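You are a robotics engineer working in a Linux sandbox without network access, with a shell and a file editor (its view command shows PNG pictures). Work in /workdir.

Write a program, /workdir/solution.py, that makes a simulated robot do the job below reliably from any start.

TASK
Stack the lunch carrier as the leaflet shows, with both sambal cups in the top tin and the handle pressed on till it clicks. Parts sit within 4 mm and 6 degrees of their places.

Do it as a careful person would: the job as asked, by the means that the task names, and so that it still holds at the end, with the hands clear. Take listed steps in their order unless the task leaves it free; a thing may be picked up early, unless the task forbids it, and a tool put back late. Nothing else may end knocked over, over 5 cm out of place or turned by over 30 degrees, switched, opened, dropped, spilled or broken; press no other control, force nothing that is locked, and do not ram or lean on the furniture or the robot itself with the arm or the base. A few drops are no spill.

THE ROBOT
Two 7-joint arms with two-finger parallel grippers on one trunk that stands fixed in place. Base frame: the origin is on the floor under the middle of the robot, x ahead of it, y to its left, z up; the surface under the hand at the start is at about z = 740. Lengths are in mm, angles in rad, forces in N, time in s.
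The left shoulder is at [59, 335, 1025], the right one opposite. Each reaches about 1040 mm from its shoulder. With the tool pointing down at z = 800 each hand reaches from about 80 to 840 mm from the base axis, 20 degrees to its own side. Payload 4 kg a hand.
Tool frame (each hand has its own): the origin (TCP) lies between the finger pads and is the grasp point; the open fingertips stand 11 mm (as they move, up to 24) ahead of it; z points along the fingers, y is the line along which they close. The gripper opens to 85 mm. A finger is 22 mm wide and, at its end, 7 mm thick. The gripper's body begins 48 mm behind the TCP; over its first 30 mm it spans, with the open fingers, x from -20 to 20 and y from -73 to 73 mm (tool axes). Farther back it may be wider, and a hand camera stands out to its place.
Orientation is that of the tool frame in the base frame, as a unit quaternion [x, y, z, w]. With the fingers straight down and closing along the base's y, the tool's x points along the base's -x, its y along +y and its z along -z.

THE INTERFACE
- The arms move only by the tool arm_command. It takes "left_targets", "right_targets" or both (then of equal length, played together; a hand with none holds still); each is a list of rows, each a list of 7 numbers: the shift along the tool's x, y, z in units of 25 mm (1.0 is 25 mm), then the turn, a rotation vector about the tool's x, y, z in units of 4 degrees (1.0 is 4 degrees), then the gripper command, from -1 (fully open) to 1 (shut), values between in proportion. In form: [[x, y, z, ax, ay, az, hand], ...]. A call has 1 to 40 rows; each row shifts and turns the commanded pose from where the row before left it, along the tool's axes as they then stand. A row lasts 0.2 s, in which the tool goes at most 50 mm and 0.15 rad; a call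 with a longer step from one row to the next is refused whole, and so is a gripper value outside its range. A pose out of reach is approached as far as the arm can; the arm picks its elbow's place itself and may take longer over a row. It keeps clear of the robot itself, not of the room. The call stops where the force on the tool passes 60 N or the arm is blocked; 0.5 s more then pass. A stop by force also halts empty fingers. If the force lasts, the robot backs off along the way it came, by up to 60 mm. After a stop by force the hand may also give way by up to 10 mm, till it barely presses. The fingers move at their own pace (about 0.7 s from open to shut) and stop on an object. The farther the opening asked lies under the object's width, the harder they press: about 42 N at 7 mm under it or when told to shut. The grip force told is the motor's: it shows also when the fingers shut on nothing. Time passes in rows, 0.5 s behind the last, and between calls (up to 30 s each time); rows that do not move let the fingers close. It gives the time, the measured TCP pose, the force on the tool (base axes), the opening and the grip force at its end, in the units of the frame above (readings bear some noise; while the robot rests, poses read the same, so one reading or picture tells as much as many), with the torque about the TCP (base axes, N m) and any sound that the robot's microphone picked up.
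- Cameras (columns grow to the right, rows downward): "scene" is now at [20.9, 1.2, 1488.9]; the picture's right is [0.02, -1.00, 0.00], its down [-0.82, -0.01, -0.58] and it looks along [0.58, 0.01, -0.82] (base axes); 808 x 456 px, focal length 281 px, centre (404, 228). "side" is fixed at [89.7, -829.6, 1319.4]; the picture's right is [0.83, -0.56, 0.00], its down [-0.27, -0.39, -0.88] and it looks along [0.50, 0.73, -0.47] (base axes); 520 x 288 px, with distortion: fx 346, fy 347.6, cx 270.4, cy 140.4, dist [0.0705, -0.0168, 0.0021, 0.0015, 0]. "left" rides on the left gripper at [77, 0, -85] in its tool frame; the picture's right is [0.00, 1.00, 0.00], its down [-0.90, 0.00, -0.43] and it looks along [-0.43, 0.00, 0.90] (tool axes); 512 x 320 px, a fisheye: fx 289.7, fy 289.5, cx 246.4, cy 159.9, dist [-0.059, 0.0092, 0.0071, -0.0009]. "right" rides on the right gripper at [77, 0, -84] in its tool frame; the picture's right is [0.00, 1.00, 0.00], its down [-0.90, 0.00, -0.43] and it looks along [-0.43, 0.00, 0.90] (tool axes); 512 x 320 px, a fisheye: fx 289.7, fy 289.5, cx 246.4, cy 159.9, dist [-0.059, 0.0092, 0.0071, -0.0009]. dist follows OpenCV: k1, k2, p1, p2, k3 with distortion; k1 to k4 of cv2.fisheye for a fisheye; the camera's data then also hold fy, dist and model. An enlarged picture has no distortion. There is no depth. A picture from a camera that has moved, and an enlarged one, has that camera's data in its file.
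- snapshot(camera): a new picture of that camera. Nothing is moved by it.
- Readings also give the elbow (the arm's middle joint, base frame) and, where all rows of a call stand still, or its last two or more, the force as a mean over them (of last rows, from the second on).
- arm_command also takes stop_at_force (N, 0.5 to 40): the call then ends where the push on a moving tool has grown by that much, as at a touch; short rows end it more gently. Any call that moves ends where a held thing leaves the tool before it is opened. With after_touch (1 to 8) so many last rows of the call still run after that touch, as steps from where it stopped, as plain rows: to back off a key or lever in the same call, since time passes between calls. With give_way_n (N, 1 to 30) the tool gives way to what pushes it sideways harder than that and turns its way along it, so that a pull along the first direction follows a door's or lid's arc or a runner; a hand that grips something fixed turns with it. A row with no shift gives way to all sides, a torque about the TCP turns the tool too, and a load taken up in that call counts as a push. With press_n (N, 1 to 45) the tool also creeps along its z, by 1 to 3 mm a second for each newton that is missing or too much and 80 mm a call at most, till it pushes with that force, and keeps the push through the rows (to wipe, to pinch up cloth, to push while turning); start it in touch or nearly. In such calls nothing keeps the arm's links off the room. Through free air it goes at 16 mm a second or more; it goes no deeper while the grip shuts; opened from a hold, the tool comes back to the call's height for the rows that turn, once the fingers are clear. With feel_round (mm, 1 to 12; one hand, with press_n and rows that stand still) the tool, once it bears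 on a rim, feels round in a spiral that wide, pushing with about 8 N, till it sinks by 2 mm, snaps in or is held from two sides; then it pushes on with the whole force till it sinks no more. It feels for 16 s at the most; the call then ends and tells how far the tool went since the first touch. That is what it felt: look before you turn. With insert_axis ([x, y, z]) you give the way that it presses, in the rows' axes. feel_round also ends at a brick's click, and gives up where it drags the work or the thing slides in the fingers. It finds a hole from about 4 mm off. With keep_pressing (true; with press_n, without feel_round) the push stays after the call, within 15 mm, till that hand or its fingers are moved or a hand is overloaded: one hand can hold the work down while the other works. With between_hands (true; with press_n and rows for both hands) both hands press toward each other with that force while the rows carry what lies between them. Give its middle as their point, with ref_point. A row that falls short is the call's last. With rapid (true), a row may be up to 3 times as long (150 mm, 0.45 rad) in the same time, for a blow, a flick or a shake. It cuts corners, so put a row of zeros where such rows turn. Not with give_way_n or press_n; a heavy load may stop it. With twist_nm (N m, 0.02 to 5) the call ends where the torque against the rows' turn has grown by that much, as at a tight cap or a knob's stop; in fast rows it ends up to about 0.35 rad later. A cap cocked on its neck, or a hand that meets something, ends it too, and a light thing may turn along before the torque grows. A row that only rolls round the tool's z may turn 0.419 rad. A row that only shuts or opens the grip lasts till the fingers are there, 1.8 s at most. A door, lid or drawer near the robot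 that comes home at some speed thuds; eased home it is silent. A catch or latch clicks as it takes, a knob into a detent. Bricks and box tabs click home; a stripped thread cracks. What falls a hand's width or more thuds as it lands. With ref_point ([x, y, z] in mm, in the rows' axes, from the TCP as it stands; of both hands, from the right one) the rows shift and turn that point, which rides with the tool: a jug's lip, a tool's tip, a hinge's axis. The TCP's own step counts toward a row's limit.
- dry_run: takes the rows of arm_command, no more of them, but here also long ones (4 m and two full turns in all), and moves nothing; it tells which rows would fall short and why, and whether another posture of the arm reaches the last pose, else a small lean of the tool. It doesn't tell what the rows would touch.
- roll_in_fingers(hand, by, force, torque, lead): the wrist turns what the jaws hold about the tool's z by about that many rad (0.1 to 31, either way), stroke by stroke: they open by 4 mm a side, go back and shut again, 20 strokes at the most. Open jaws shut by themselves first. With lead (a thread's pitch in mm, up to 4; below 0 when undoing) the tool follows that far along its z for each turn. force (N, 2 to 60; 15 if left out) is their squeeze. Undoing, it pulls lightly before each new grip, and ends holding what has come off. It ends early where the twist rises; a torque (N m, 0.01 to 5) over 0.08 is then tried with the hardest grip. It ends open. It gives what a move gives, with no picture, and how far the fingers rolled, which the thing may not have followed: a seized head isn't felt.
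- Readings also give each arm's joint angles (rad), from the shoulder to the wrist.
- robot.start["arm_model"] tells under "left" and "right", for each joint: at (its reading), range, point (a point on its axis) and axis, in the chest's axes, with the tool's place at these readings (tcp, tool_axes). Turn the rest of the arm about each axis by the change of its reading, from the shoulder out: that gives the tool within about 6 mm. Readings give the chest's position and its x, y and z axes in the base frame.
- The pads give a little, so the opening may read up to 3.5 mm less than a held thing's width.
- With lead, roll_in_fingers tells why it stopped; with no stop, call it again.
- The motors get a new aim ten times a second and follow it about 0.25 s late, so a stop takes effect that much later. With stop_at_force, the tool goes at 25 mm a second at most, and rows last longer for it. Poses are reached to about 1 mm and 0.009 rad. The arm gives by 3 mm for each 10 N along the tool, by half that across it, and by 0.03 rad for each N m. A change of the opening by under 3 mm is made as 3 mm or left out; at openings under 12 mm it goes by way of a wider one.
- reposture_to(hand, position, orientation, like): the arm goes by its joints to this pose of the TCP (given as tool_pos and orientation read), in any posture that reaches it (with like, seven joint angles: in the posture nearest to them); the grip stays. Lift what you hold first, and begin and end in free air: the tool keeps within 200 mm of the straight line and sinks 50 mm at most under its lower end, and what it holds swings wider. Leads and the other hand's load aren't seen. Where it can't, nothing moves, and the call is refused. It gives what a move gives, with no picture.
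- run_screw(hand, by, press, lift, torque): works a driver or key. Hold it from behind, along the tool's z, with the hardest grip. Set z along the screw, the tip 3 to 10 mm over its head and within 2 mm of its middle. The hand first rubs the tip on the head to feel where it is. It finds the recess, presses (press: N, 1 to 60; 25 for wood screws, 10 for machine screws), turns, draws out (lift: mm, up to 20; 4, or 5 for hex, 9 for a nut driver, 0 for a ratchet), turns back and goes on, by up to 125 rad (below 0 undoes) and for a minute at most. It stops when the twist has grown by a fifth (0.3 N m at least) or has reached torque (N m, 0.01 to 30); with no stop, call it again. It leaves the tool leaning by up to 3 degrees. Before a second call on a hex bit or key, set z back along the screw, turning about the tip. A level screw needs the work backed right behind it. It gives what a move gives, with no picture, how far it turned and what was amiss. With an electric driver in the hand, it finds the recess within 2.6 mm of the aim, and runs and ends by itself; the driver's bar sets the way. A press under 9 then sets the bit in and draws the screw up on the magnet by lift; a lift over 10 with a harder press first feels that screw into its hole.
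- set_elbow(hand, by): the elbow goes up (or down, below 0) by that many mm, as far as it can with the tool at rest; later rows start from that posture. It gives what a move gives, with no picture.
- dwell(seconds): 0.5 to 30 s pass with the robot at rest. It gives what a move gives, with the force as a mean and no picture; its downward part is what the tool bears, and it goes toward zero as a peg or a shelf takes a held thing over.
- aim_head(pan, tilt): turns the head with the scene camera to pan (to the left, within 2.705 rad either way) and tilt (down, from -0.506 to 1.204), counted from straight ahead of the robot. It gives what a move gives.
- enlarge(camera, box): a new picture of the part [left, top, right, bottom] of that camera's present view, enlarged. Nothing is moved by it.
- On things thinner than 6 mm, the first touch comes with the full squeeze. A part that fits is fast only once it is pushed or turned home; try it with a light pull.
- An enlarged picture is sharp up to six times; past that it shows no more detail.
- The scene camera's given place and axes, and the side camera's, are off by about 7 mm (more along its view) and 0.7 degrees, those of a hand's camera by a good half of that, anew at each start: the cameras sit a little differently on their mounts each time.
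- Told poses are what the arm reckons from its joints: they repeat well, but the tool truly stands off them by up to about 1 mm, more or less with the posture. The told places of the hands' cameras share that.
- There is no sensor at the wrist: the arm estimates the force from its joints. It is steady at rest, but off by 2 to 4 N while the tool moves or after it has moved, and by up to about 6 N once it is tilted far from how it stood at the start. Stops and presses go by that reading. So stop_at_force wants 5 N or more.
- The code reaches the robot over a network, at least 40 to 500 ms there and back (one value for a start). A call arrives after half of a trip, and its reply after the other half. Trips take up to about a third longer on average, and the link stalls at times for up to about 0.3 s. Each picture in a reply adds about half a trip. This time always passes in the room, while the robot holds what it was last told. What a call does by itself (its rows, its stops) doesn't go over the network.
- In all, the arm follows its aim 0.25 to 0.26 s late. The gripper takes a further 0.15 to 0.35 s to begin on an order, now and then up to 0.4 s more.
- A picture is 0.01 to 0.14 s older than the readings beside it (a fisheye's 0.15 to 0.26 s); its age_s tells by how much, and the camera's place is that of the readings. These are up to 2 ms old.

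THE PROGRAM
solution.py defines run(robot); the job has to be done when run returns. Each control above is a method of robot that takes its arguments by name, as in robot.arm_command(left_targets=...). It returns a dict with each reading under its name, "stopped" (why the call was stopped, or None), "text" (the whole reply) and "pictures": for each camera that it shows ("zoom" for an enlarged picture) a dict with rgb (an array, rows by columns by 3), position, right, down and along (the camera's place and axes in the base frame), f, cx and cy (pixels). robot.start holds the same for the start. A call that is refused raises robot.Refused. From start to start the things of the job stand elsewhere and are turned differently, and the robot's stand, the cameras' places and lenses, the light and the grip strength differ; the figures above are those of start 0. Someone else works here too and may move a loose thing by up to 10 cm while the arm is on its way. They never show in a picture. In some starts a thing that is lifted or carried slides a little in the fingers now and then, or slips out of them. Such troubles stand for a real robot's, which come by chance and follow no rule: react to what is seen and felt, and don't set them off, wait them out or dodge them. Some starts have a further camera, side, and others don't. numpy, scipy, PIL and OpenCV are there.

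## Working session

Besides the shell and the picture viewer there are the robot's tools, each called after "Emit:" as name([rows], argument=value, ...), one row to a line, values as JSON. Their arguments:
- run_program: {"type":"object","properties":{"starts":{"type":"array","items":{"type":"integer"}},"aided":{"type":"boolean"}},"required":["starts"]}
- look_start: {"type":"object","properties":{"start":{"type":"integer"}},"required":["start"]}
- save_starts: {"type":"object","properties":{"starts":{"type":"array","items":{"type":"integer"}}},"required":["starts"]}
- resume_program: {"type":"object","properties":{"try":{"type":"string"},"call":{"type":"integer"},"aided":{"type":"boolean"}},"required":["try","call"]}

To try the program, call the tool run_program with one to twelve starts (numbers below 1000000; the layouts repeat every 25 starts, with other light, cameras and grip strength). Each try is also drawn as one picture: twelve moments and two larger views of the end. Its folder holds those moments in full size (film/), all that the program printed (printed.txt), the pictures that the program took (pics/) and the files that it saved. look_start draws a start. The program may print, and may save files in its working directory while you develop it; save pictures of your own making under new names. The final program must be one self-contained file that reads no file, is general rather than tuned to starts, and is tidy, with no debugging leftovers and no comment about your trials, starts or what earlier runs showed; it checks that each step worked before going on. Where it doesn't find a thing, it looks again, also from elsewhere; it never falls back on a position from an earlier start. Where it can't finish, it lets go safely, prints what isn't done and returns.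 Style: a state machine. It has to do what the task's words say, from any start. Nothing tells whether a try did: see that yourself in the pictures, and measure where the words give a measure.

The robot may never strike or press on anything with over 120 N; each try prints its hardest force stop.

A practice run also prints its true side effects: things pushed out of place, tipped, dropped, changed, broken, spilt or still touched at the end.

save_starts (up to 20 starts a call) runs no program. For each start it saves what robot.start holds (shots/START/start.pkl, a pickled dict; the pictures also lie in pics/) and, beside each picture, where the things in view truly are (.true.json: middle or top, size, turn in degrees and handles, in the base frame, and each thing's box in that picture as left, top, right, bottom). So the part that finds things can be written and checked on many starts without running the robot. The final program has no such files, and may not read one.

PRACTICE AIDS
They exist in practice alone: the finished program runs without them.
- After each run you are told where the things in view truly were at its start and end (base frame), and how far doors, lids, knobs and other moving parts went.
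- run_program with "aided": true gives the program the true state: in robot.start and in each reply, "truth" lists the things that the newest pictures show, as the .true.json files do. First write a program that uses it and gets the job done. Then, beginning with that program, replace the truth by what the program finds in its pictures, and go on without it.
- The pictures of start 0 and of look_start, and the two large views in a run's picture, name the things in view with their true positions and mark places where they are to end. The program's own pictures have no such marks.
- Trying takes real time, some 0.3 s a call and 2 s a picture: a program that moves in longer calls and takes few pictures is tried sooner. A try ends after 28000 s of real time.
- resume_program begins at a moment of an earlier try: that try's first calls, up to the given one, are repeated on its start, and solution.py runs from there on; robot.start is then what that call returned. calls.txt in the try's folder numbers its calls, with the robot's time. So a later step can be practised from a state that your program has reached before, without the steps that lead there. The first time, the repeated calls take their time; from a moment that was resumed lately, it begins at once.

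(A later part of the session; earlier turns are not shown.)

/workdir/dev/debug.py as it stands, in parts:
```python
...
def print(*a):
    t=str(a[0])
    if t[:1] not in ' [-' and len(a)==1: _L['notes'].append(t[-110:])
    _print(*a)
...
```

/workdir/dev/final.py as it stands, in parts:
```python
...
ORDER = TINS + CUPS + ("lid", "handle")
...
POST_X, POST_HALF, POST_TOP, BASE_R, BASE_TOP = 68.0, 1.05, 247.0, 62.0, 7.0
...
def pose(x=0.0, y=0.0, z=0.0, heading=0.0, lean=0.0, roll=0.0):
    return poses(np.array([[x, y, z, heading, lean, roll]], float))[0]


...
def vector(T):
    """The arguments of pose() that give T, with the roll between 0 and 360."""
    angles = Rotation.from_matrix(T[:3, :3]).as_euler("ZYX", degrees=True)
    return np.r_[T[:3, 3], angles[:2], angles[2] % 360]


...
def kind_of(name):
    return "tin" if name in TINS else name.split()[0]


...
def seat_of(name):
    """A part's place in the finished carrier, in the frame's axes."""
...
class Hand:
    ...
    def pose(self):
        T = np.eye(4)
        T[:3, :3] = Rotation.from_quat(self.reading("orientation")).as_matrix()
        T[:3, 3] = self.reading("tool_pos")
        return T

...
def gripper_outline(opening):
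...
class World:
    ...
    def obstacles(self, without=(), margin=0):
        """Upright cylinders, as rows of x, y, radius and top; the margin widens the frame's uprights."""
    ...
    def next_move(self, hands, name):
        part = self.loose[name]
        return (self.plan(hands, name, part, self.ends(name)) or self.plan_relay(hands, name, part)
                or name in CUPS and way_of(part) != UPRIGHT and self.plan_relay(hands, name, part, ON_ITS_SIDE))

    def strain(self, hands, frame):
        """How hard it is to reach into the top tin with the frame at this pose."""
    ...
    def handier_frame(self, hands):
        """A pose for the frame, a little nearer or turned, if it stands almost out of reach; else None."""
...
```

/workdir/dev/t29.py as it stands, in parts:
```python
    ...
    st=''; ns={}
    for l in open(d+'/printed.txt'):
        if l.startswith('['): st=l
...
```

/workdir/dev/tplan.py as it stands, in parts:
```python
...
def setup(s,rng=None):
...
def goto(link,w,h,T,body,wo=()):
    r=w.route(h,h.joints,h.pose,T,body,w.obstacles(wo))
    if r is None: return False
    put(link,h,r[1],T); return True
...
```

```bash
cd /workdir && cat dev/p2_vision.py; cat dev/tplan.py; cat build.sh; cat /tmp/e20.py | head -20
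```

```text
# ---------------------------------------------------------------- shapes of the parts
# An edge set has one row for each point on an edge: its position, then the edge's direction.

def circle(radius, z, count):
    points = ring(radius, z, count)
    return np.c_[points, -points[:, 1] / radius, points[:, 0] / radius, np.zeros(count)]


def drum(radius, bottom, top, eye, count):
    """The outline of a drum seen from above: the far part of its top edge, and the near part of its bottom edge."""
    edges = circle(radius, top, count)
    near = edges[:, :2] @ eye[:2] > radius ** 2
    if bottom is None:
        return edges[~near]
    edges[near, 2] = bottom
    return edges


def polyline(points, step):
    rows = []
    for a, b in itertools.pairwise(np.array(points, float)):
        length = np.linalg.norm(b - a)
        count = max(1, round(length / step))
        t = (np.arange(count)[:, None] + 0.5) / count
        rows.append(np.c_[a + t * (b - a), np.tile((b - a) / length, (count, 1))])
    return np.vstack(rows)


def rectangle(x0, x1, y, z, step):
    return polyline([(x0, -y, z), (x1, -y, z), (x1, y, z), (x0, y, z), (x0, -y, z)], step)


def rod(a, b, radius, eye, step):
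    """The two outlines of a round rod as seen from the eye; one that tapers has a radius for each end."""
    ends = np.array([a, b], float)
    aside = np.cross(ends[1] - ends[0], eye - ends[0])
    aside = np.outer(radius, aside / np.linalg.norm(aside))
    return np.vstack([polyline(ends + aside, step), polyline(ends - aside, step)])


def grip_end(side, eye):
    """The outline of one of the bevelled ends of the handle's grip, but for its middle, where the wire is."""
    ahead = (side * eye[0] - GRIP_HALF) / np.hypot(*eye[1:])
    x, radius = (GRIP_HALF, 5.5) if abs(ahead) < 0.93 else (GRIP_HALF - 2, GRIP_R - 0.35)
    a = np.arctan2(eye[2], eye[1]) + np.pi * (ahead > 0) + np.radians(np.r_[-55:-19:5, 20:56:5])
    return np.c_[np.full(len(a), side * x), radius * np.cos(a), radius * np.sin(a), 0 * a, -np.sin(a), np.cos(a)]


def both_ends(edges):
    return np.vstack([edges, edges * (-1, 1, 1, -1, 1, 1)])


def edges_of(shape, eye):
    if shape == "rim":
        return np.vstack([circle(TIN_R, 0, 72), circle(TIN_INNER, 0, 72)])
    if shape == "lugs":
        outside = [(TIN_R + 1, -10), (LUG_END, -10), (LUG_END, 10), (TIN_R + 1, 10)]
        return both_ends(np.vstack([polyline([(*p, LUG_TOP) for p in outside], 2),
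                                    polyline([(*p, LUG_BOTTOM) for p in outside], 5),
                                    rectangle(POST_X - 2.7, POST_X + 2.7, 7.2, LUG_TOP, 2)]))
    if shape == "base":
        return np.vstack([circle(BASE_R, BASE_TOP, 72), circle(BASE_R - 5, BASE_TOP, 48)])
    if shape == "posts":
        return both_ends(np.vstack([polyline([(POST_X + x, y, 10), (POST_X + x, y, POST_TOP - 9)], 7)
                                    for x, y in itertools.product((-POST_HALF, POST_HALF), (-6, 6))]))
    if shape == "tips":
        tapers = [polyline([(POST_X + x, 2 * y, POST_TOP), (POST_X + x, 6 * y, POST_TOP - 9),
                            (POST_X + x, 6 * y, POST_TOP - 30)], 2)
                  for x, y in itertools.product((-POST_HALF, POST_HALF), (-1, 1))]
        return both_ends(np.vstack([rectangle(POST_X - POST_HALF, POST_X + POST_HALF, 2, POST_TOP, 0.6), *tapers]))
    if shape == "cup" and eye[2] > 0.35 * np.hypot(*eye[:2]):
        return np.vstack([drum(CUP_R, -4.5, -1.2, eye, 64), circle(19, -CUP_H, 36)])
    if shape == "cup":
        return np.vstack([circle(CUP_R, -1.2, 48), circle(CUP_R, -4.5, 48), circle(19, -CUP_H, 48),
                          rod((0, 0, -7), (0, 0, 1 - CUP_H), (20.8, 19.1), eye, 2)])
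    if shape == "lid":
        return np.vstack([drum(LID_R, -2.4, 0, eye, 96), drum(KNOB_R - 0.6, None, KNOB_H - 1.5, eye, 40),
                          rod((0, 0, 13), (0, 0, 21), KNOB_R - 0.35, eye, 1.5)])
    bar, inner = BAR_UNDER + 3, LUG_END - 11
    wire = np.array([(37.5, 0, 0), (40, 0, 0), (43.5, 0, -0.8), (46, 0, -3), (47, 0, -6), (51.45, 0, -33)])
    return np.vstack([
        *(polyline([(-inner, y, z), (inner, y, z)], 5) for y in (-10, 10) for z in (BAR_UNDER, bar)),
        both_ends(np.vstack([rectangle(inner, LUG_END, 10, SOCKET_END, 2.5),
                             *(polyline([(x, y, z), (x, y, SOCKET_END)], 2.5)
                               for x, z in ((inner, BAR_UNDER), (LUG_END, bar)) for y in (-10, 10))])),
        *(rod(a, b, 1.95, eye, 2.5 if b[2] < -10 else 0.7)
          for side in (1, -1) for a, b in itertools.pairwise(wire * (side, 1, 1))),
        grip_end(1, eye), grip_end(-1, eye),
        rod((5 - GRIP_HALF, 0, 0), (GRIP_HALF - 5, 0, 0), GRIP_R - 0.35, eye, 3)])


SHAPES = {"tin": ("rim", "lugs"), "frame": ("base", "posts", "tips"), "cup": ("cup",), "lid": ("lid",),
          "handle": ("handle",)}


def inside(kind, points):
    """Which points lie inside a part or, where kind is an opening in mm, inside the gripper."""
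    x, y, z = np.abs(points[..., 0]), np.abs(points[..., 1]), points[..., 2]
    r = np.hypot(x, y)

    def within(value, low, high):
        return (value > low + 0.2) & (value < high - 0.2)

    if kind == "tin":
        slot = (np.abs(x - POST_X) < 2.9) & (y < 7.4)
        return (within(z, -TIN_H, 0) & (r < TIN_R - 0.5) & ((r > TIN_INNER + 0.3) | (z < -22))
                | within(z, LUG_BOTTOM, LUG_TOP) & within(x, TIN_INNER, LUG_END) & (y < 9.8) & ~slot)
    if kind == "frame":
        half = np.minimum(6, 2 + (POST_TOP - z) * 4 / 9)
        return within(x - POST_X, -POST_HALF, POST_HALF) & (y < half - 0.2) & within(z, 0, POST_TOP)
    if kind == "cup":
        return within(z, -CUP_H, -1.2) & (r < np.where(z > -4.5, CUP_R - 0.2, 20.9 + 0.08 * z))
    if kind == "lid":
        return within(z, -2.4, 0) & (r < LID_R - 0.3) | within(z, -1, KNOB_H - 1.5) & (r < KNOB_R - 1)
    if kind == "handle":
        bottom = np.where(x > LUG_END - 10.8, SOCKET_END, BAR_UNDER)
        return ((x < LUG_END - 0.2) & (y < 9.8) & within(z, bottom, BAR_UNDER + 3)
                | (x < GRIP_HALF - 0.3) & (np.hypot(y, z) < np.minimum(GRIP_R - 0.8, GRIP_HALF + 5 - x)))
    back, aside = tip_ahead(kind) - z, y - kind / 2
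    inward = np.minimum(-0.5, np.maximum(45 - back, 7.5 - kind / 2))
    return ((x < 12.5) & within(back, -1.5, 42) & within(aside, -0.5, 16)
            | (x < 21) & within(back, 33, 130) & within(aside, inward, back - 10) & (y < 76)
            | (x < 22) & within(z, -130, -44) & (y < 45))


# ---------------------------------------------------------------- pictures

def camera_pose(picture):
    T = np.eye(4)
    T[:3] = np.c_[picture["right"], picture["down"], picture["along"], picture["position"]]
    return T


class View:
    """An undistorted picture, its edges, and the solids that may hide things in it."""

    def __init__(self, picture, correction=np.eye(4), solids=()):
        self.told = camera_pose(picture)
        self.camera = self.told @ correction
        self.solids = list(solids)
        self.focal, self.centre = picture["f"], np.array([picture["cx"], picture["cy"]]) - 0.5
        self.colour = cv2.GaussianBlur(np.log(picture["rgb"].astype(np.float32) + 15), (0, 0), 0.9)
        self.size = np.array(self.colour.shape[1::-1])
        self.usual = np.percentile(self.colour.mean(axis=2), 40)
        slope = (cv2.Sobel(self.colour, cv2.CV_32F, 1, 0) + 1j * cv2.Sobel(self.colour, cv2.CV_32F, 0, 1)) / 8
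        # Squaring doubles the angle, so an edge counts whichever of its sides is the brighter.
        doubled = (slope ** 2).mean(axis=2)
        self.strong = max(0.045, 3.5 * np.sqrt(np.median(np.abs(doubled))))
        self.hints = {}
        self.edges = {0: (doubled / (np.abs(doubled) + self.strong ** 2)).astype(np.complex64)}

    def project(self, points, camera=None):
        camera = self.camera if camera is None else camera
        local = (points - camera[:3, 3]) @ camera[:3, :3]
        return local[..., :2] / np.maximum(local[..., 2:], 1) * self.focal + self.centre

    def shows(self, pixels, border=3):
        return np.all((pixels >= border) & (pixels < self.size - border - 1), axis=-1)

    def frames(self, T, kind):
        """Whether most of a part lies within the picture."""
        return self.shows(self.project(apply(T, ring(CUP_R if kind == "cup" else TIN_R, 0)))).mean() > 0.8

    def scale(self, point):
        """Pixels to the mm at a point."""
        return self.focal / max(30.0, (point - self.camera[:3, 3]) @ self.camera[:3, 2])

    def visible(self, points, solids):
        ray = self.camera[:3, 3] - points
        length = np.linalg.norm(ray, axis=1, keepdims=True)
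        steps = np.minimum(np.r_[np.arange(0.6, 20, 0.8), np.arange(20, 330, 2.5)], length - 15)
        marched = points[:, None] + steps[..., None] * (ray / length)[:, None]
        seen = self.shows(self.project(points))
        for kind, T in self.solids + solids:
            seen &= ~inside(kind, apply(inverse(T), marched)).any(axis=1)
        return seen

    def blurred(self, pixels):
        level = max(0, round(2 * np.log2(max(pixels, 0.1) / 0.7)))
        if level not in self.edges:
            pair = cv2.GaussianBlur(self.edges[0].view(np.float32).reshape(*self.size[::-1], 2), (0, 0),
                                    0.7 * 2 ** (level / 2))
            self.edges[level] = pair.view(np.complex64)[..., 0] * np.float32(2 ** (level / 4))
        return self.edges[level]

    def score(self, candidates, edges, blur):
        """For each candidate pose, how well the edge set lies on the picture's edges."""
        local = (inverse(self.camera) @ candidates).astype(np.float32)
        edges = edges.astype(np.float32)
        at = local[:, :3, :3] @ edges[:, :3].T + local[:, :3, 3:]
        along = local[:, :3, :3] @ edges[:, 3:].T
        depth = np.maximum(at[:, 2], 1)
        u, v = at[:, 0] / depth, at[:, 1] / depth
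        normal = (along[:, 1] - v * along[:, 2]) - 1j * (along[:, 0] - u * along[:, 2])
        u = np.rint(u * self.focal + self.centre[0]).astype(int)
        v = np.rint(v * self.focal + self.centre[1]).astype(int)
        shown = (u >= 0) & (u < self.size[0]) & (v >= 0) & (v < self.size[1])
        field = self.blurred(blur * self.focal / float(np.median(depth[:, 0])))[v * shown, u * shown]
        return ((field * np.conj(normal) ** 2).real / (np.abs(normal) ** 2 + 1e-6) * shown).sum(axis=1)

    def match(self, T, edges, reach):
        """For each edge point, the picture's edge next to it: its place, normal and strength."""
        points = apply(T, edges[:, :3])
        pixels = self.project(points)
        along = self.project(points + edges[:, 3:] @ T[:3, :3].T) - pixels
        along /= np.linalg.norm(along, axis=1, keepdims=True) + 1e-9
        normal = along[:, ::-1] * (-1, 1)
        half = max(2.0, reach * self.scale(points.mean(axis=0)))
        offsets = np.arange(-np.ceil(half) - 1.5, np.ceil(half) + 1.6, 0.5)
        grid = (pixels[:, None, None] + offsets[:, None, None] * normal[:, None, None]
                + np.array([-1.5, 0, 1.5])[:, None] * along[:, None, None])
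        profile = np.stack([map_coordinates(self.colour[..., c], [grid[..., 1], grid[..., 0]], order=1,
                                            mode="nearest").mean(axis=2) for c in range(3)])
        slope = np.sqrt(((profile[..., 2:] - profile[..., :-2]) ** 2).mean(axis=0))
        before, middle, after, offsets = slope[:, :-2], slope[:, 1:-1], slope[:, 2:], offsets[2:-2]
        strength = middle ** 2 / (middle ** 2 + self.strong ** 2) * (middle >= before) * (middle > after)
        pick = np.arange(len(edges)), np.argmax(strength * np.exp(-(offsets / half) ** 2), axis=1)
        finer = (after - before)[pick] / np.maximum((2 * middle - before - after)[pick], 1e-6) / 4
        shift = offsets[pick[1]] + np.clip(finer, -0.25, 0.25)
        return pixels + shift[:, None] * normal, normal, strength[pick]

    def paint(self, points):
        """The colours at these points: brightness over the picture's, log red/green, log blue/green."""
        pixels = np.clip(np.rint(self.project(points)).astype(int), 0, self.size - 1)
        red, green, blue = np.moveaxis(self.colour[pixels[..., 1], pixels[..., 0]], -1, 0)
        return np.stack([(red + green + blue) / 3 - self.usual, np.minimum(red - green, 1.3), blue - green], axis=-1)


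Fit = namedtuple("Fit", "pose support matches")
# The support that a hand's picture has to give each kind of part, and that which leaves no doubt.
ENOUGH = {"tin": 0.7, "frame": 0.55, "cup": 0.65, "lid": 0.52, "handle": 0.6}
SURE = 0.85


def sightings(views, kind, T, shapes=None, riders=()):
    """For each view, the edges of a part that it should show; riders are solids that go with the part."""
    result = []
    for view in views:
        eye = apply(inverse(T), view.camera[:3, 3])
        edges = np.vstack([edges_of(shape, eye) if isinstance(shape, str) else shape
                           for shape in shapes or SHAPES[kind]])
        edges = edges[view.visible(apply(T, edges[:, :3]), [(kind, T)] + [(sort, T @ at) for sort, at in riders])]
        if len(edges) >= 8:
            result.append((view, edges))
    return result


def search(seen, T, spread, count=2500):
    """The pose near T that fits best, by ever finer random samples; spread is as for pose()."""
    random = np.random.default_rng(0)
    spread = np.array(spread, float)
    size = max(np.linalg.norm(edges[:, :3], axis=1).mean() for _, edges in seen)
    blur = max(spread[:3].max(), np.radians(spread[3:].max()) * min(size, 70)) / 6
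    samples = np.vstack([np.zeros(6), random.uniform(-1, 1, (count, 6)) * spread])
    jitter = spread / 4
    while True:
        score = sum(view.score(T @ poses(samples), edges[::1 + len(edges) // 300], blur) for view, edges in seen)
        best = samples[np.argsort(-score)[:30]]
        if blur < 0.3:
            return T @ pose(*best[0])
        samples = np.vstack([best, np.repeat(best, 20, axis=0) + random.normal(size=(600, 6)) * jitter])
        samples = np.clip(samples, -1.3 * spread, 1.3 * spread)
        blur, jitter = blur * 0.65, jitter * 0.6


def misfit(matches, T):
    """The weighted distances, in pixels, of the model's edges from those matched to them."""
    return np.concatenate([((view.project(apply(T, points)) - found) * normal).sum(axis=1) * strength
                           for view, points, found, normal, strength in matches])


def polish(seen, T, spread):
    """Settles the pose on the nearest edges; support is the share of edge points that found one."""
    free = np.array(spread) > 0
    slack = np.array(spread, float)[free]

    def moved(x):
        step = np.zeros(6)
        step[free] = x
        return T @ pose(*step)

    x = np.zeros(free.sum())
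    for reach in (1.0, 0.7, 0.5):
        matches = [(view, edges[:, :3], *view.match(moved(x), edges, reach)) for view, edges in seen]
        x = least_squares(lambda x: np.r_[misfit(matches, moved(x)), 2 * x / slack], x,
                          bounds=(-slack, slack), loss="cauchy", f_scale=0.8, max_nfev=8).x
    strength = np.concatenate([match[4] for match in matches])
    close = np.abs(misfit(matches, moved(x))) < strength * np.concatenate(
        [np.full(len(edges), max(1.2, 0.4 * view.scale(apply(T, edges[0, :3])))) for view, edges in seen])
    return Fit(moved(x), float(np.mean(close & (strength > 0.3))), matches)


def best_fit(fits, good=SURE):
    """The first of these fits that is good, else the best; a later one has to be clearly better."""
    best = None
    for found in fits:
        if best is None or found.support > best.support + 0.03:
            best = found
        if best.support > good:
            break
    return best


def fit(views, kind, T, spread, shapes=None, count=2500, riders=()):
    """Finds a part within spread of T. Rings within rings mislead a search over heights, so it goes in layers."""
    layer = np.minimum(spread, (np.inf, np.inf, 5, np.inf, np.inf, np.inf))

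    def fit_from(start):
        seen = sightings(views, kind, start, shapes, riders)
        if seen:
            start = search(seen, start, layer, count)
            seen = sightings(views, kind, start, shapes, riders)
        return polish(seen, start, layer) if seen else Fit(T, 0.0, [])

    heights = 7 * np.arange(-(spread[2] // 7), spread[2] // 7 + 1)
    return best_fit(fit_from(T @ pose(z=dz)) for dz in sorted(heights, key=abs))


# ---------------------------------------------------------------- finding the parts

def disc(radius, z):
    return np.vstack([ring(radius * share, z, 16) for share in (0.45, 0.75, 1)])


# Places on each kind of part, and the colours that each part has there, as View.paint gives them.
PATCHES = {
    "tin": (np.vstack([ring(TIN_R + 0.3, z, 32) for z in (-14, -22, -30)] + [ring(TIN_INNER - 0.3, -9, 32)]),
            disc(38, -18)),
    "frame": (disc(50, BASE_TOP),),
    "lid": (disc(50, 0.2)[16:], disc(6, KNOB_H)),
    "cup": (disc(15, 0), np.vstack([ring(CUP_R - 1.8, -14, 24), ring(10, -CUP_H)])),
    "handle": (corners(np.linspace(-28, 28, 15), (GRIP_R, -GRIP_R), (0,)),),
}
COLOURS = {
    "green": ((-0.1, -0.29, -0.5), (1.0, 0.04, -0.1)),
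    "yellow": ((0.0, 0.28, -1.22), (-0.2, -0.35, -0.85)),
    "blue": ((-0.25, -0.13, 0.33), (0.4, 0.42, -0.68)),
    "pink": ((0.15, 0.75, 0.0), (0.2, 0.75, -0.5)),
    "cream": ((0.65, 0.13, -0.25), (0.8, 0.1, -0.21)),
    "frame": ((0.8, 0.05, -0.1),),
    "lid": ((1.05, 0.03, -0.1), (-0.7, 0.1, -0.15)),
    "cup": ((1.0, 0.14, -0.12), (-0.75, 1.2, -0.25)),
    "handle": ((-0.35, 0.12, -0.09),),
}
GOOD_COLOUR = 0.42


def discord(view, name, T):
    """How far the colours at a pose are from those of the named part."""
    kind, worst = kind_of(name), []
    for patch, colour in zip(PATCHES[kind], COLOURS[name.split()[0]]):
        points = apply(T, patch)
        points = points[view.visible(points, [(kind, T)])]
        if len(points) >= 4:
            worst.append(np.linalg.norm((np.median(view.paint(points), axis=0) - colour) * (0.4, 1, 1)))
    return max(worst, default=np.inf)


def lacks_knob(view, name, T):
    """Tells an open tin from the lid, which has a knob on a bright plate: dark on top or, in a glare, at its side."""
    if name != "lid":
        return False
    plate, top, side = (np.median(view.paint(apply(T, patch))[:, 0]) for patch in (*PATCHES["lid"], disc(6, 14)))
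    return plate - min(top, side) < 0.88


def sketch(kind, rest):
    """A few edges of a part, resting so, that show from anywhere above."""
    if kind == "cup" and way_of(rest) != UPRIGHT:
        return np.vstack([circle(CUP_R, -3, 20), circle(19, -CUP_H, 16)])
    if kind != "handle":
        radius, z = {"tin": (TIN_R - 1.5, 0), "frame": (BASE_R, BASE_TOP), "lid": (LID_R, 0), "cup": (CUP_R, 0)}[kind]
        return circle(radius, z, 32)
    bar, inner = BAR_UNDER + 1.5, LUG_END - 11
    socket = [(LUG_END, 10, bar), (LUG_END, 10, SOCKET_END), (inner, 10, SOCKET_END), (inner, 10, bar)]
    half = np.vstack([polyline([(0, 10, bar), (LUG_END, 10, bar)], 18), polyline(socket, 9),
                      polyline([(GRIP_HALF, 0, 0), (46.5, 0, -4), (51.5, 0, -33)], 9),
                      *(polyline([(0, 2, z), (GRIP_HALF, 2, z)], 18) for z in (-GRIP_R, GRIP_R))])
    return both_ends(half)


def hints(view, kind, rest):
    """Poses, as high and tilted as rest, where a part of this kind may be, the likeliest first."""
    key = kind, rest.tobytes()
    if key not in view.hints:
        xs, ys = np.arange(250, 1000, 4), np.arange(-780, 781, 4)
        places = np.stack(np.meshgrid(xs, ys, [rest[2, 3]], indexing="ij"), axis=-1)[:, :, 0].astype(float)
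        shown = view.shows(view.project(places), 0)
        edges = sketch(kind, rest)
        turns = [pose(0, 0, -rest[2, 3], heading) @ rest for heading in range(0, 360, 10 if is_level(rest) else 360)]
        scores = np.zeros((len(turns), *shown.shape), np.float32)
        for score, turn in zip(scores, turns if shown.any() else ()):
            candidates = np.tile(turn, (shown.sum(), 1, 1))
            candidates[:, :3, 3] = places[shown]
            score[shown] = view.score(candidates, edges, 2.0)
        score, best = scores.max(axis=0), scores.argmax(axis=0)
        peaks = np.argwhere((score == maximum_filter(score, 7)) & (score > 0))
        peaks = sorted(map(tuple, peaks), key=lambda peak: -score[peak])[:40 if kind == "cup" else 16]
        view.hints[key] = [pose(*places[peak]) @ turns[best[peak]] for peak in peaks]
    return view.hints[key]


def turned(view, kind, T, shape):
    """The pose of a tin or the frame at T, turned so that the named shape of it lies best on the picture's edges."""
    steps, best = poses(np.c_[np.zeros((30, 3)), np.arange(-14, 16), np.zeros((30, 2))]), []
    for heading in range(0, 180, 30):
        start = T @ pose(heading=heading)
        for _, edges in sightings([view], kind, start, [shape]):
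            edges = edges[::1 + len(edges) // 90]
            score = view.score(start @ steps, edges, 1) / len(edges)
            best.append((score.max(), start @ steps[score.argmax()]))
    return max(best, key=lambda pair: pair[0], default=(0, T))[1]


def find(view, name, rest):
    """All poses, as high and tilted as rest, where the picture shows such a part, each with how well it does."""
    kind, lying, result = kind_of(name), is_level(rest), []
    for T in hints(view, kind, rest):
        if discord(view, name, T) > GOOD_COLOUR + 0.2 * lying:
            continue
        found = fit([view], kind, T, sliding(kind, T, 6, 0, 6 * lying), SHAPES[kind][:1], 250)
        if kind in ("tin", "frame"):
            found = fit([view], kind, turned(view, kind, found.pose, SHAPES[kind][1]), (3, 3, 0, 5, 0, 0), count=300)
        off = discord(view, name, found.pose)
        if found.support > (0.65 if way_of(rest) else 0.5) and off < GOOD_COLOUR and view.frames(found.pose, kind):
            result.append((found.support - off, found.pose))
    return result


def find_leaflet(view):
    """Cylinders that cover the leaflet: a wide white sheet that rises from the table, leaning back."""
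    xs, ys = np.arange(560, 1000, 5), np.arange(-600, 601, 5)
    places = np.stack(np.meshgrid(xs, ys, [TABLE], indexing="ij"), axis=-1)[:, :, 0]
    off = np.linalg.norm((view.paint(places) - (0.95, 0.04, -0.08)) * (0.3, 1, 1), axis=-1)
    white = ((off < 0.33) & view.shows(view.project(places))).astype(np.uint8)
    white = cv2.morphologyEx(white, cv2.MORPH_CLOSE, np.ones((1, 3)))
    white = cv2.morphologyEx(white, cv2.MORPH_OPEN, np.ones((1, 37)), borderValue=0)
    foot = np.where(white.sum(axis=0) > 5, xs[white.argmax(axis=0)], np.nan)
    cylinders = set()
    for i in range(4, len(ys) - 4, 7):
        slope = (foot[i + 4] - foot[i - 4]) / 40
        if abs(slope) < 0.5:
            cylinders |= {(foot[i] + back, ys[i] - slope * back, 30, TABLE + min(270, 2.2 * back))
                          for back in (22, 50, 85, 125, 165) if foot[i] + back < 1030}
    return cylinders
import pickle,json,time,sys
exec(open('dev/p0_head.py').read()+open('dev/p1_motion.py').read()+open('dev/p2_vision.py').read())
class FR:
    def __init__(s,d): s.start=d
def truth_pose(t):
    n=t['name']; x,y,z=t['centre']
    if 'handle' in n:
        T=resting('handle',x,y,t['yaw']); T[:2,3]+=24*T[:2,2]; return 'handle',T
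    n=[k for k in TINS+('cup','lid','frame') if k in n][0]
    return n,resting(n,x,y,t['yaw'])
def setup(s,rng=None):
    d=pickle.load(open(f'shots/{s}/start.pkl','rb')); link=Link(FR(d)); hands=[Hand(link,'left'),Hand(link,'right')]
    w=World(); c=0; w.leaflet=find_leaflet(View(d['pictures']['scene']))
    for t in json.load(open(f'shots/{s}/pics/000_scene.true.json'))['things']:
        if 'leaflet' in t['name']: continue
        if rng: t['yaw']=rng.uniform(-180,180)
        n,T=truth_pose(t)
        if n=='cup': c+=1; n=f'cup {c}'
        if n=='frame': w.frame=T
        else: w.loose[n]=T
    w.known_table=[T[:2,3] for T in w.loose.values()]
    return link,hands,w
def put(link,h,q,T):
    link.state[h.side+'_joint angles']=q; link.state[h.side+'_tool_pos']=T[:3,3]; link.state[h.side+'_orientation']=Rotation.from_matrix(T[:3,:3]).as_quat()
def goto(link,w,h,T,body,wo=()):
    r=w.route(h,h.joints,h.pose,T,body,w.obstacles(wo))
    if r is None: return False
    put(link,h,r[1],T); return True
def straight(link,h,T):
    r=h.chain.follow(h.joints,line(h.pose,T))
    if r is None: print('NO LINE'); return
    put(link,h,r[0],T)
if __name__=='__main__':
  rng=np.random.default_rng(int(sys.argv[1])) if int(sys.argv[1]) else None
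  for s in eval(sys.argv[2]):
    link,hands,w=setup(s,rng); out=f'{s}:'; t0=time.time()
    for h in hands: goto(link,w,h,h.home,gripper_outline(85)); h.home_joints=h.joints
    for n in ORDER:
        for k in range(2):
            p=w.plan(hands,n,w.loose[n],w.ends(n)) or w.plan_relay(hands,n,w.loose[n])
            if p is None: out+=f' {n}=FAIL'; w.stacked[n]=seat_of(n); del w.loose[n]; break
            h=p.hand; pick=w.loose[n]@pose(heading=p.turn)@p.grasp.tool
            goto(link,w,h,w.look_pose(h,n,w.loose[n],pick),gripper_outline(p.grasp.opening)); goto(link,w,h,backed(pick),gripper_outline(p.grasp.opening)); straight(link,h,pick)
            over=w.hover(n,p.end,p.relay)@p.grasp.tool
            goto(link,w,h,over,w.carried(n,p.grasp),(n,)); straight(link,h,p.end@p.grasp.tool); straight(link,h,over)
            out+=f" {n[:2]}{'>' if p.relay else '='}{h.side[0]}{p.cost:.1f}"
            if p.relay: w.loose[n]=p.end
            else:
                w.stacked[n]=seat_of(n); del w.loose[n]
                if n=='green':
                    F=w.handier_frame(hands)
                    if F is not None: out+=f' [{(vector(F)-vector(w.frame))[[0,1,3]].round()}]'; w.frame=F
            if not goto(link,w,h,h.home,gripper_outline(30)): out+='!'; put(link,h,h.home_joints,h.home)
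            if not p.relay: break
    print(out,f'{time.time()-t0:.0f}s',flush=True)
#!/bin/sh
cd /workdir; cat dev/p0_head.py dev/p1_motion.py dev/p2_vision.py dev/p3_job.py > dev/final.py
if [ "$1" = final ]; then cp dev/final.py solution.py; else cat dev/final.py dev/debug.py > solution.py; fi
python3 -m pyflakes dev/final.py 2>/dev/null; python3 -c "exec(open('solution.py').read())"; wc -l dev/final.py
def sub(f,a,b):
    s=open(f).read(); assert s.count(a)==1,(s.count(a),a); open(f,'w').write(s.replace(a,b))
p0,p1,p2,p3=['/workdir/dev/'+n for n in ('p0_head.py','p1_motion.py','p2_vision.py','p3_job.py')]
# ---- edits
sub(p3,'''        hand, start = self.hand, self.hand.pose
        self.link.heard, depth = "", 9
        for _ in range(9):
            last, pressed = "snap" in self.link.heard, raised(start, -depth)
            if hand.send(hand.rows(line(hand.pose, pressed), 3) + hand.still(3)):
                break
            force = hand.reading("contact_force")[2]
            hand.send(hand.rows(line(pressed, start), 3))
''','''        hand, rest = self.hand, self.hand.pose
        self.link.heard, depth = "", 9
        for _ in range(9):
            last, pressed = "snap" in self.link.heard, raised(rest, -depth)
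            if hand.send(hand.rows(line(rest, pressed), 3) + hand.still(3)):
                break
            force = hand.reading("contact_force")[2]
            if "snap" in self.link.heard:
```

```bash
cd /workdir && grep -H "not where it was last seen" runs/*/printed.txt | cut -c1-150 | sed 's/printed.txt//' | awk '!s[$0]++' | head -70; python3 - <<'E'
import json
for s in range(25):
    t=json.load(open(f'shots/{s}/pics/000_scene.true.json'))['things']
    print(s,[(x['name'][-7:],[round(v) for v in x['centre'][:2]],round(x['yaw'])) for x in t if 'frame' in x['name'] or 'leaflet' in x['name']])
E
```

```text
runs/010_start21/:green, calibrate: the blue tin is not where it was last seen
runs/010_start21/:yellow, look: it is not where it was last seen
runs/010_start21/:pink, inspect: the carrier is not where it was last seen
runs/010_start21/:cup 2, align: the carrier is not where it was last seen
runs/010_start21/:cup 2, measure: the carrier is not where it was last seen
runs/010_start21/:lid, inspect: the carrier is not where it was last seen
runs/011_start0/:cup 1, align: the carrier is not where it was last seen
runs/011_start0/:handle, look: it is not where it was last seen
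runs/011_start19/:cup 2, inspect: the carrier is not where it was last seen
runs/011_start19/:cup 2, look: it is not where it was last seen
runs/011_start21/:handle, look: it is not where it was last seen
runs/012_start11/:pink, look: it is not where it was last seen
runs/012_start16/:cup 2, look: it is not where it was last seen
runs/012_start21/:green, measure: the carrier is not where it was last seen
runs/012_start3/:green, align: the carrier is not where it was last seen
runs/013_start2/:cup 2, look: it is not where it was last seen
runs/013_start6/:green, align: the carrier is not where it was last seen
runs/015_start10/:cup 1, measure: the carrier is not where it was last seen
runs/017_start113/:yellow, look: it is not where it was last seen
runs/017_start113/:yellow, align: the carrier is not where it was last seen
runs/017_start117/:green, measure: the carrier is not where it was last seen
runs/017_start120/:yellow, look: it is not where it was last seen
runs/017_start122/:green, look: it is not where it was last seen
runs/018_start1002/:blue, look: it is not where it was last seen
runs/018_start1003/:lid, align: the carrier is not where it was last seen
runs/018_start1003/:lid, inspect: the carrier is not where it was last seen
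runs/018_start1004/:lid, look: it is not where it was last seen
runs/018_start1005/:green, look: it is not where it was last seen
runs/018_start1006/:green, align: the carrier is not where it was last seen
runs/018_start1010/:pink, look: it is not where it was last seen
runs/019_start1003/:blue, look: it is not where it was last seen
runs/019_start1003/:lid, look: it is not where it was last seen
runs/022_start106/:lid, measure: the carrier is not where it was last seen
runs/023_start106/:blue, look: it is not where it was last seen
runs/023_start110/:blue, look: it is not where it was last seen
runs/023_start110/:cup 2, look: it is not where it was last seen
runs/024_start107/:yellow, look: it is not where it was last seen
runs/024_start107/:pink, measure: the carrier is not where it was last seen
runs/025_start106/:blue, look: it is not where it was last seen
runs/025_start107/:green, measure: the carrier is not where it was last seen
runs/025_start107/:blue, align: the carrier is not where it was last seen
runs/025_start107/:blue, measure: the carrier is not where it was last seen
runs/027_start107/:blue, align: the carrier is not where it was last seen
runs/028_start107/:pink, look: it is not where it was last seen
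runs/030_start1014/:green, measure: the carrier is not where it was last seen
runs/030_start1015/:blue, look: it is not where it was last seen
runs/030_start1018/:yellow, look: it is not where it was last seen
runs/030_start1019/:green, measure: the carrier is not where it was last seen
runs/030_start1021/:green, look: it is not where it was last seen
runs/030_start1023/:green, look: it is not where it was last seen
runs/032_start1024/:cup 1, look: it is not where it was last seen
runs/032_start1026/:pink, look: it is not where it was last seen
runs/032_start1027/:yellow, look: it is not where it was last seen
runs/032_start1028/:cream, look: it is not where it was last seen
runs/032_start1029/:cup 1, look: it is not where it was last seen
runs/032_start1032/:green, look: it is not where it was last seen
runs/032_start1033/:green, look: it is not where it was last seen
runs/032_start1035/:green, measure: the carrier is not where it was last seen
0 [('r frame', [469, 236], -83)]
1 [('r frame', [671, -35], -84)]
2 [('r frame', [595, 136], 94)]
3 [('r frame', [640, 56], 24)]
4 [('r frame', [564, 27], 8)]
5 [('r frame', [611, 47], 169)]
6 [('r frame', [695, 20], 2)]
7 [('r frame', [615, 114], -89)]
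8 [('r frame', [605, 53], -119)]
9 [('r frame', [470, -73], 67)]
10 [('r frame', [704, -54], 98)]
11 [('r frame', [620, -22], -114)]
12 [('r frame', [498, 73], -3)]
13 [('r frame', [635, -85], 163)]
14 [('r frame', [699, -90], -2)]
15 [('r frame', [655, 0], 8)]
16 [('r frame', [687, 76], -112)]
17 [('r frame', [654, -120], 56)]
18 [('r frame', [390, 194], -11)]
19 [('r frame', [710, 104], -117)]
20 [('r frame', [496, 14], -101)]
21 [('r frame', [463, 0], 88)]
22 [('r frame', [595, 72], 174)]
23 [('r frame', [546, 40], -178)]
24 [('r frame', [675, -32], 89)]
```

```bash
cd /workdir && cat > dev/t43.py <<'E'
# offline: is each part still reachable after it was moved 100 mm?
import sys
src=open('dev/tplan.py').read().split("if __name__")[0]; exec(src)
for s in eval(sys.argv[1]):
    link,hands,w=setup(s)
    for h in hands: goto(link,w,h,h.home,gripper_outline(85)); h.home_joints=h.joints
    bad=[];n_all=0;t0=time.time()
    for n in ORDER:
        T0=w.loose[n]
        for a in range(0,360,45):
            T=pose(100*np.cos(np.radians(a)),100*np.sin(np.radians(a)))@T0
            r={'tin':62,'cup':22,'lid':61,'handle':50}[kind_of(n)]
            o=w.obstacles((n,))
            if (np.linalg.norm(o[:,:2]-T[:2,3],axis=1)-o[:,2]).min()<r+5: continue
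            n_all+=1
            if min(np.linalg.norm(T[:2,3]-h.chain.shoulder[:2]) for h in hands)<620 and T[0,3]>380: continue
            w.loose[n]=T
            if not w.next_move(hands,n): bad.append((n,T[:2,3].round().tolist()))
        w.loose[n]=T0
        w.stacked[n]=seat_of(n); del w.loose[n]
        if n=='green':
            F=w.handier_frame(hands)
            if F is not None: w.frame=F
    print(s,n_all,bad,f'{time.time()-t0:.0f}s',flush=True)
E
(python3 dev/t43.py "range(0,25,2)" > /tmp/t43a.txt 2>&1 &) ; timeout 570 python3 dev/t43.py "range(1,25,2)" > /tmp/t43b.txt 2>&1; cat /tmp/t43a.txt /tmp/t43b.txt
```

```text
0 61 [] 6s
2 61 [] 6s
4 62 [] 6s
6 60 [] 5s
8 61 [] 5s
10 54 [] 4s
12 58 [] 7s
14 63 [] 4s
16 59 [] 6s
18 61 [] 4s
20 52 [] 5s
22 54 [] 7s
24 54 [] 3s
1 52 [('cup 1', [968.0, -415.0])] 7s
3 56 [] 5s
5 57 [] 5s
7 60 [] 6s
9 57 [('handle', [904.0, 287.0])] 6s
11 56 [] 5s
13 62 [] 7s
15 60 [] 6s
17 56 [] 19s
19 63 [] 7s
21 60 [] 4s
23 56 [] 4s
```

```bash
cd /workdir && cat > dev/t44.py <<'E'
# offline: is the whole job feasible after the frame was moved 100 mm?
import sys
src=open('dev/tplan.py').read().split("if __name__")[0]; exec(src)
def job(hands,w):
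    bad=[]
    for n in ORDER:
        p=w.next_move(hands,n)
        if not p: bad.append(n)
        w.stacked[n]=seat_of(n); del w.loose[n]
        if n=='green' and p:
            F=w.handier_frame(hands)
            if F is not None: w.frame=F
        if bad: break
    return bad
if __name__=='__main__':
  for s in eval(sys.argv[1]):
    link,hands,w=setup(s)
    for h in hands: goto(link,w,h,h.home,gripper_outline(85)); h.home_joints=h.joints
    F0,loose=w.frame,dict(w.loose)
    for a in range(0,360,30):
        w.frame=pose(100*np.cos(np.radians(a)),100*np.sin(np.radians(a)))@F0; w.loose=dict(loose); w.stacked={}
        o=w.obstacles(('frame',))
        room=(np.linalg.norm(o[:,:2]-w.frame[:2,3],axis=1)-o[:,2]).min()-BASE_R
        if room<3: continue
        t0=time.time(); v=vector(w.frame)[[0,1,3]].round(); st=w.strain(hands,w.frame)
        if st<1 and 400<v[0]<640: continue
        print(s,a,v,f'room {room:.0f} strain {st:.1f}',job(hands,w),f'{time.time()-t0:.0f}s',flush=True)
E
(timeout 560 python3 dev/t44.py "range(0,25,2)" > /tmp/t44a.txt 2>&1 &) ; timeout 560 python3 dev/t44.py "range(1,25,2)" > /tmp/t44b.txt 2>&1; sleep 5; cat /tmp/t44a.txt /tmp/t44b.txt
```

```text
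0 150 [382. 286. -83.] room 108 strain 0.0 [] 2s
0 180 [369. 236. -83.] room 95 strain 0.0 [] 2s
0 210 [382. 186. -83.] room 44 strain 0.0 [] 2s
2 30 [682. 186.  94.] room 8 strain 0.9 [] 2s
2 60 [645. 223.  94.] room 11 strain 0.2 [] 2s
2 300 [645.  49.  94.] room 45 strain 1.0 [] 2s
2 330 [682.  86.  94.] room 8 strain 1.6 [] 2s
4 0 [664.  27.   8.] room 63 strain 1.2 [] 2s
4 30 [651.  77.   8.] room 19 strain 0.7 [] 1s
4 330 [651. -23.   8.] room 48 strain 1.0 [] 2s
8 0 [ 705.   53. -119.] room 65 strain 7.3 [] 2s
8 30 [ 692.  103. -119.] room 55 strain 6.8 [] 2s
8 60 [ 655.  140. -119.] room 7 strain 0.7 [] 2s
8 330 [ 692.    3. -119.] room 14 strain 1.9 [] 2s
10 0 [804. -54.  98.] room 16 strain 13.5 ['green'] 5s
10 30 [791.  -4.  98.] room 19 strain 11.5 ['green'] 4s
10 300 [ 754. -141.   98.] room 9 strain 9.1 ['cup 2'] 10s
10 330 [ 791. -104.   98.] room 30 strain 11.7 ['green'] 5s
12 180 [398.  73.  -3.] room 71 strain 0.0 [] 1s
14 0 [799. -90.  -2.] room 33 strain 8.2 ['cup 2'] 8s
14 30 [786. -40.  -2.] room 70 strain 8.5 ['cup 2'] 4s
14 60 [749.  -3.  -2.] room 107 strain 7.6 ['cup 2'] 9s
14 90 [699.  10.  -2.] room 91 strain 1.7 [] 2s
14 120 [649.  -3.  -2.] room 61 strain 1.1 [] 2s
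14 330 [ 786. -140.   -2.] room 26 strain 7.0 [] 2s
16 30 [ 774.  126. -112.] room 12 strain 10.2 ['green'] 5s
1 0 [771. -35. -84.] room 20 strain 11.3 ['green'] 3s
1 270 [ 671. -135.  -84.] room 17 strain 1.1 ['green'] 2s
1 330 [758. -85. -84.] room 28 strain 9.9 ['cup 1'] 4s
3 60 [690. 143.  24.] room 23 strain 1.1 [] 2s
3 300 [690. -31.  24.] room 13 strain 1.3 [] 2s
3 330 [727.   6.  24.] room 12 strain 6.8 [] 2s
7 300 [665.  27. -89.] room 11 strain 1.8 [] 1s
9 150 [383. -23.  67.] room 77 strain 0.0 [] 1s
9 180 [370. -73.  67.] room 125 strain 0.0 [] 1s
9 210 [ 383. -123.   67.] room 87 strain 0.0 [] 1s
11 0 [ 720.  -22. -114.] room 53 strain 6.9 [] 2s
11 30 [ 707.   28. -114.] room 35 strain 7.2 [] 2s
13 0 [735. -85. 163.] room 15 strain 2.1 ['cup 1'] 8s
13 30 [722. -35. 163.] room 29 strain 6.8 [] 2s
13 60 [685.   2. 163.] room 25 strain 1.4 [] 2s
13 330 [ 722. -135.  163.] room 28 strain 1.4 [] 2s
15 0 [755.   0.   8.] room 27 strain 7.8 ['cup 2'] 8s
15 30 [742.  50.   8.] room 46 strain 6.8 [] 2s
15 330 [742. -50.   8.] room 38 strain 2.1 ['cup 2'] 7s
17 300 [ 704. -207.   56.] room 4 strain 0.9 [] 7s
19 60 [ 760.  191. -117.] room 5 strain 8.5 ['cup 1'] 8s
19 120 [ 660.  191. -117.] room 11 strain 0.5 [] 2s
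19 240 [ 660.   17. -117.] room 27 strain 1.4 [] 2s
19 270 [ 710.    4. -117.] room 22 strain 6.8 [] 2s
21 150 [376.  50.  88.] room 30 strain 0.0 [] 1s
21 180 [363.   0.  88.] room 82 strain 0.0 [] 1s
21 210 [376. -50.  88.] room 68 strain 0.0 [] 1s
23 0 [ 646.   40. -178.] room 24 strain 0.9 [] 2s
```

```bash
cd /workdir && cat > dev/t45.py <<'E'
import sys
exec(open('dev/t44.py').read().split("if __name__=='__main__':\n  for s")[0])
for s in eval(sys.argv[1]):
    link,hands,w=setup(s)
    for h in hands: goto(link,w,h,h.home,gripper_outline(85)); h.home_joints=h.joints
    F0,loose=w.frame,dict(w.loose)
    for d,a in [(0,0)]+[(d,a) for d in (60,100) for a in range(-75,76,25)]:
        w.frame=pose(d*np.cos(np.radians(a)),d*np.sin(np.radians(a)))@F0; w.loose=dict(loose); w.stacked={}
        o=w.obstacles(('frame',))
        room=(np.linalg.norm(o[:,:2]-w.frame[:2,3],axis=1)-o[:,2]).min()-BASE_R
        if room<3: continue
        v=vector(w.frame)[[0,1,3]].round(); st=w.strain(hands,w.frame)
        if st<1.2: continue
        F=w.handier_frame(hands); st2=st if F is None else w.strain(hands,F)
        print(f'{st2:5.2f} {st:5.2f}',s,d,a,v,f'room {room:.0f}',job(hands,w),flush=True)
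E
(timeout 560 python3 dev/t45.py "range(0,25,2)" > /tmp/t45a.txt 2>&1 &) ; timeout 560 python3 dev/t45.py "range(1,25,2)" > /tmp/t45b.txt 2>&1; sleep 25; cat /tmp/t45a.txt /tmp/t45b.txt | sort -n
```

```text
 0.54  1.36 8 60 25 [ 659.   78. -119.] room 67 []
 0.80  1.62 2 100 -25 [686.  94.  94.] room 5 []
 0.85  1.88 8 60 0 [ 665.   53. -119.] room 62 []
 0.93  2.09 1 60 -75 [687. -93. -84.] room 37 []
 0.93  6.80 16 60 75 [ 703.  134. -112.] room 83 []
 0.96  2.14 1 0 0 [671. -35. -84.] room 61 []
 1.01  7.08 16 0 0 [ 687.   76. -112.] room 91 []
 1.18  7.04 8 100 25 [ 696.   95. -119.] room 64 []
 1.21  1.21 13 60 75 [651. -27. 163.] room 47 []
 1.21  1.21 14 0 0 [699. -90.  -2.] room 42 []
 1.22  1.22 4 100 0 [664.  27.   8.] room 63 []
 1.23  1.23 7 60 -25 [669.  89. -89.] room 6 []
 1.26  1.26 2 100 -50 [659.  59.  94.] room 31 []
 1.29  1.29 3 100 50 [704. 133.  24.] room 21 []
 1.31  1.31 17 60 25 [708. -95.  56.] room 7 []
 1.31  1.31 6 100 75 [721. 117.   2.] room 4 []
 1.31  7.11 19 60 75 [ 726.  162. -117.] room 32 []
 1.32  1.32 15 60 -50 [694. -46.   8.] room 41 []
 1.33  1.33 11 60 -25 [ 674.  -47. -114.] room 26 []
 1.35  1.35 13 60 0 [695. -85. 163.] room 55 []
 1.39  1.39 6 60 75 [711.  78.   2.] room 15 []
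 1.39  6.89 11 100 50 [ 684.   55. -114.] room 4 []
 1.40  1.40 13 60 50 [674. -39. 163.] room 61 []
 1.44  1.44 3 60 -50 [679.  10.  24.] room 36 []
 1.44  7.58 19 0 0 [ 710.  104. -117.] room 46 []
 1.45  1.45 15 60 50 [694.  46.   8.] room 42 []
 1.46  1.46 13 60 25 [689. -60. 163.] room 61 []
 1.47  8.01 10 0 0 [704. -54.  98.] room 41 []
 1.48  7.98 16 60 50 [ 726.  122. -112.] room 59 []
 1.49  1.49 15 100 -50 [719. -77.   8.] room 15 []
 1.49  1.49 3 60 25 [694.  81.  24.] room 31 []
 1.50  1.50 14 60 -50 [ 738. -136.   -2.] room 14 []
 1.51  1.51 8 60 -25 [ 659.   28. -119.] room 37 []
 1.54  1.54 13 100 -25 [ 726. -127.  163.] room 29 []
 1.55  6.74 14 60 0 [759. -90.  -2.] room 64 []
 1.56  1.56 11 60 50 [ 659.   24. -114.] room 35 []
 1.57  1.57 11 60 0 [ 680.  -22. -114.] room 50 []
 1.57  6.78 15 100 -25 [746. -42.   8.] room 35 []
 1.57  6.82 13 100 25 [726. -43. 163.] room 25 []
 1.59  6.73 6 60 -50 [734. -26.   2.] room 28 []
 1.60  1.60 3 100 -50 [704. -21.  24.] room 30 []
 1.60  7.79 1 60 -50 [710. -81. -84.] room 37 []
 1.63  1.63 15 100 50 [719.  77.   8.] room 15 []
 1.63  1.63 6 0 0 [695.  20.   2.] room 46 []
 1.64  6.89 14 60 25 [753. -65.  -2.] room 83 []
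 1.66  6.93 11 100 0 [ 720.  -22. -114.] room 53 []
 1.67  1.67 11 60 25 [ 674.    3. -114.] room 55 []
 1.67  6.90 16 60 -75 [ 703.   18. -112.] room 33 []
 1.70  1.70 6 60 -75 [711. -38.   2.] room 16 []
 1.70  7.00 3 100 -25 [731.  14.  24.] room 5 []
 1.73  7.06 15 100 25 [746.  42.   8.] room 50 []
 1.75  1.75 15 60 -25 [709. -25.   8.] room 63 []
 1.75  8.50 19 60 50 [ 749.  150. -117.] room 11 []
 1.76  1.76 13 100 50 [699.  -8. 163.] room 40 []
 1.80  8.74 1 60 -25 [725. -60. -84.] room 54 []
 1.82  7.19 11 100 25 [ 711.   20. -114.] room 44 []
 1.83  1.83 14 100 -50 [ 763. -167.   -2.] room 14 []
 1.84  7.45 1 60 50 [710.  11. -84.] room 6 []
 1.85  1.85 3 60 0 [700.  56.  24.] room 25 []
 1.87  7.24 14 100 -25 [ 790. -132.   -2.] room 24 []
 1.87  7.71 19 100 -75 [ 736.    7. -117.] room 19 []
 1.89  7.90 16 60 -50 [ 726.   30. -112.] room 47 []
 1.90  1.90 11 100 -25 [ 711.  -64. -114.] room 9 []
 1.91  7.34 8 100 0 [ 705.   53. -119.] room 65 []
 1.94  1.94 14 60 75 [715. -32.  -2.] room 102 []
 1.96  1.96 3 60 -25 [694.  31.  24.] room 34 []
 1.97  1.97 15 60 25 [709.  25.   8.] room 64 []
 1.98  1.98 14 60 -25 [ 753. -115.   -2.] room 40 []
 2.05  8.84 1 60 25 [725. -10. -84.] room 24 ['cup 2']
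 2.08  7.58 6 60 -25 [749.  -5.   2.] room 17 ['cup 2']
 2.09  2.09 8 100 -25 [ 696.   11. -119.] room 22 ['cup 1']
 2.11  8.11 14 100 50 [763. -13.  -2.] room 92 ['cup 2']
 2.14  2.14 13 100 0 [735. -85. 163.] room 15 ['cup 1']
 2.14  2.14 15 60 0 [715.   0.   8.] room 67 ['cup 2']
 2.14  7.06 6 100 -50 [759. -57.   2.] room 6 []
 2.14  9.14 1 60 0 [731. -35. -84.] room 49 ['cup 1']
 2.15  7.79 15 100 0 [755.   0.   8.] room 27 ['cup 2']
 2.18  8.17 14 100 0 [799. -90.  -2.] room 33 ['cup 2']
 2.20  9.03 16 60 25 [ 741.  101. -112.] room 45 ['cup 1']
 2.24  2.24 14 100 75 [725.   7.  -2.] room 95 ['cup 2']
 2.26  2.26 14 60 50 [738. -44.  -2.] room 96 ['cup 2']
 2.31  7.98 19 60 -75 [ 726.   46. -117.] room 30 ['cup 1']
 6.75  9.04 10 60 -50 [ 743. -100.   98.] room 31 ['cup 2']
 6.92  8.98 16 60 -25 [ 741.   51. -112.] room 44 ['cup 1']
 7.04 10.22 10 60 -25 [758. -79.  98.] room 57 ['green']
 7.06  8.59 16 100 -50 [ 751.   -1. -112.] room 24 ['cup 1']
 7.07 10.26 1 100 -25 [762. -77. -84.] room 29 ['green']
 7.11  8.52 14 100 25 [790. -48.  -2.] room 66 ['cup 2']
 7.15  9.69 16 60 0 [ 747.   76. -112.] room 38 ['cup 1']
 7.17  9.24 19 60 -50 [ 749.   58. -117.] room 7 ['cup 1']
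 7.49 10.90 10 60 0 [764. -54.  98.] room 51 ['green']
 7.61 10.27 10 60 25 [758. -29.  98.] room 25 ['cup 1']
 7.84  7.84 10 60 -75 [ 720. -112.   98.] room 9 ['cup 2']
 7.84 10.11 1 100 25 [762.   7. -84.] room 9 ['cup 1']
 7.90 10.44 16 100 -25 [ 778.   34. -112.] room 9 ['cup 1']
 8.39 11.31 1 100 0 [771. -35. -84.] room 20 ['green']
 8.78  9.95 10 100 -50 [ 768. -131.   98.] room 26 ['green']
 8.85 12.14 10 100 -25 [795. -96.  98.] room 26 ['green']
 9.52 11.97 10 100 25 [795. -12.  98.] room 26 ['green']
 9.61 13.46 10 100 0 [804. -54.  98.] room 16 ['green']
```

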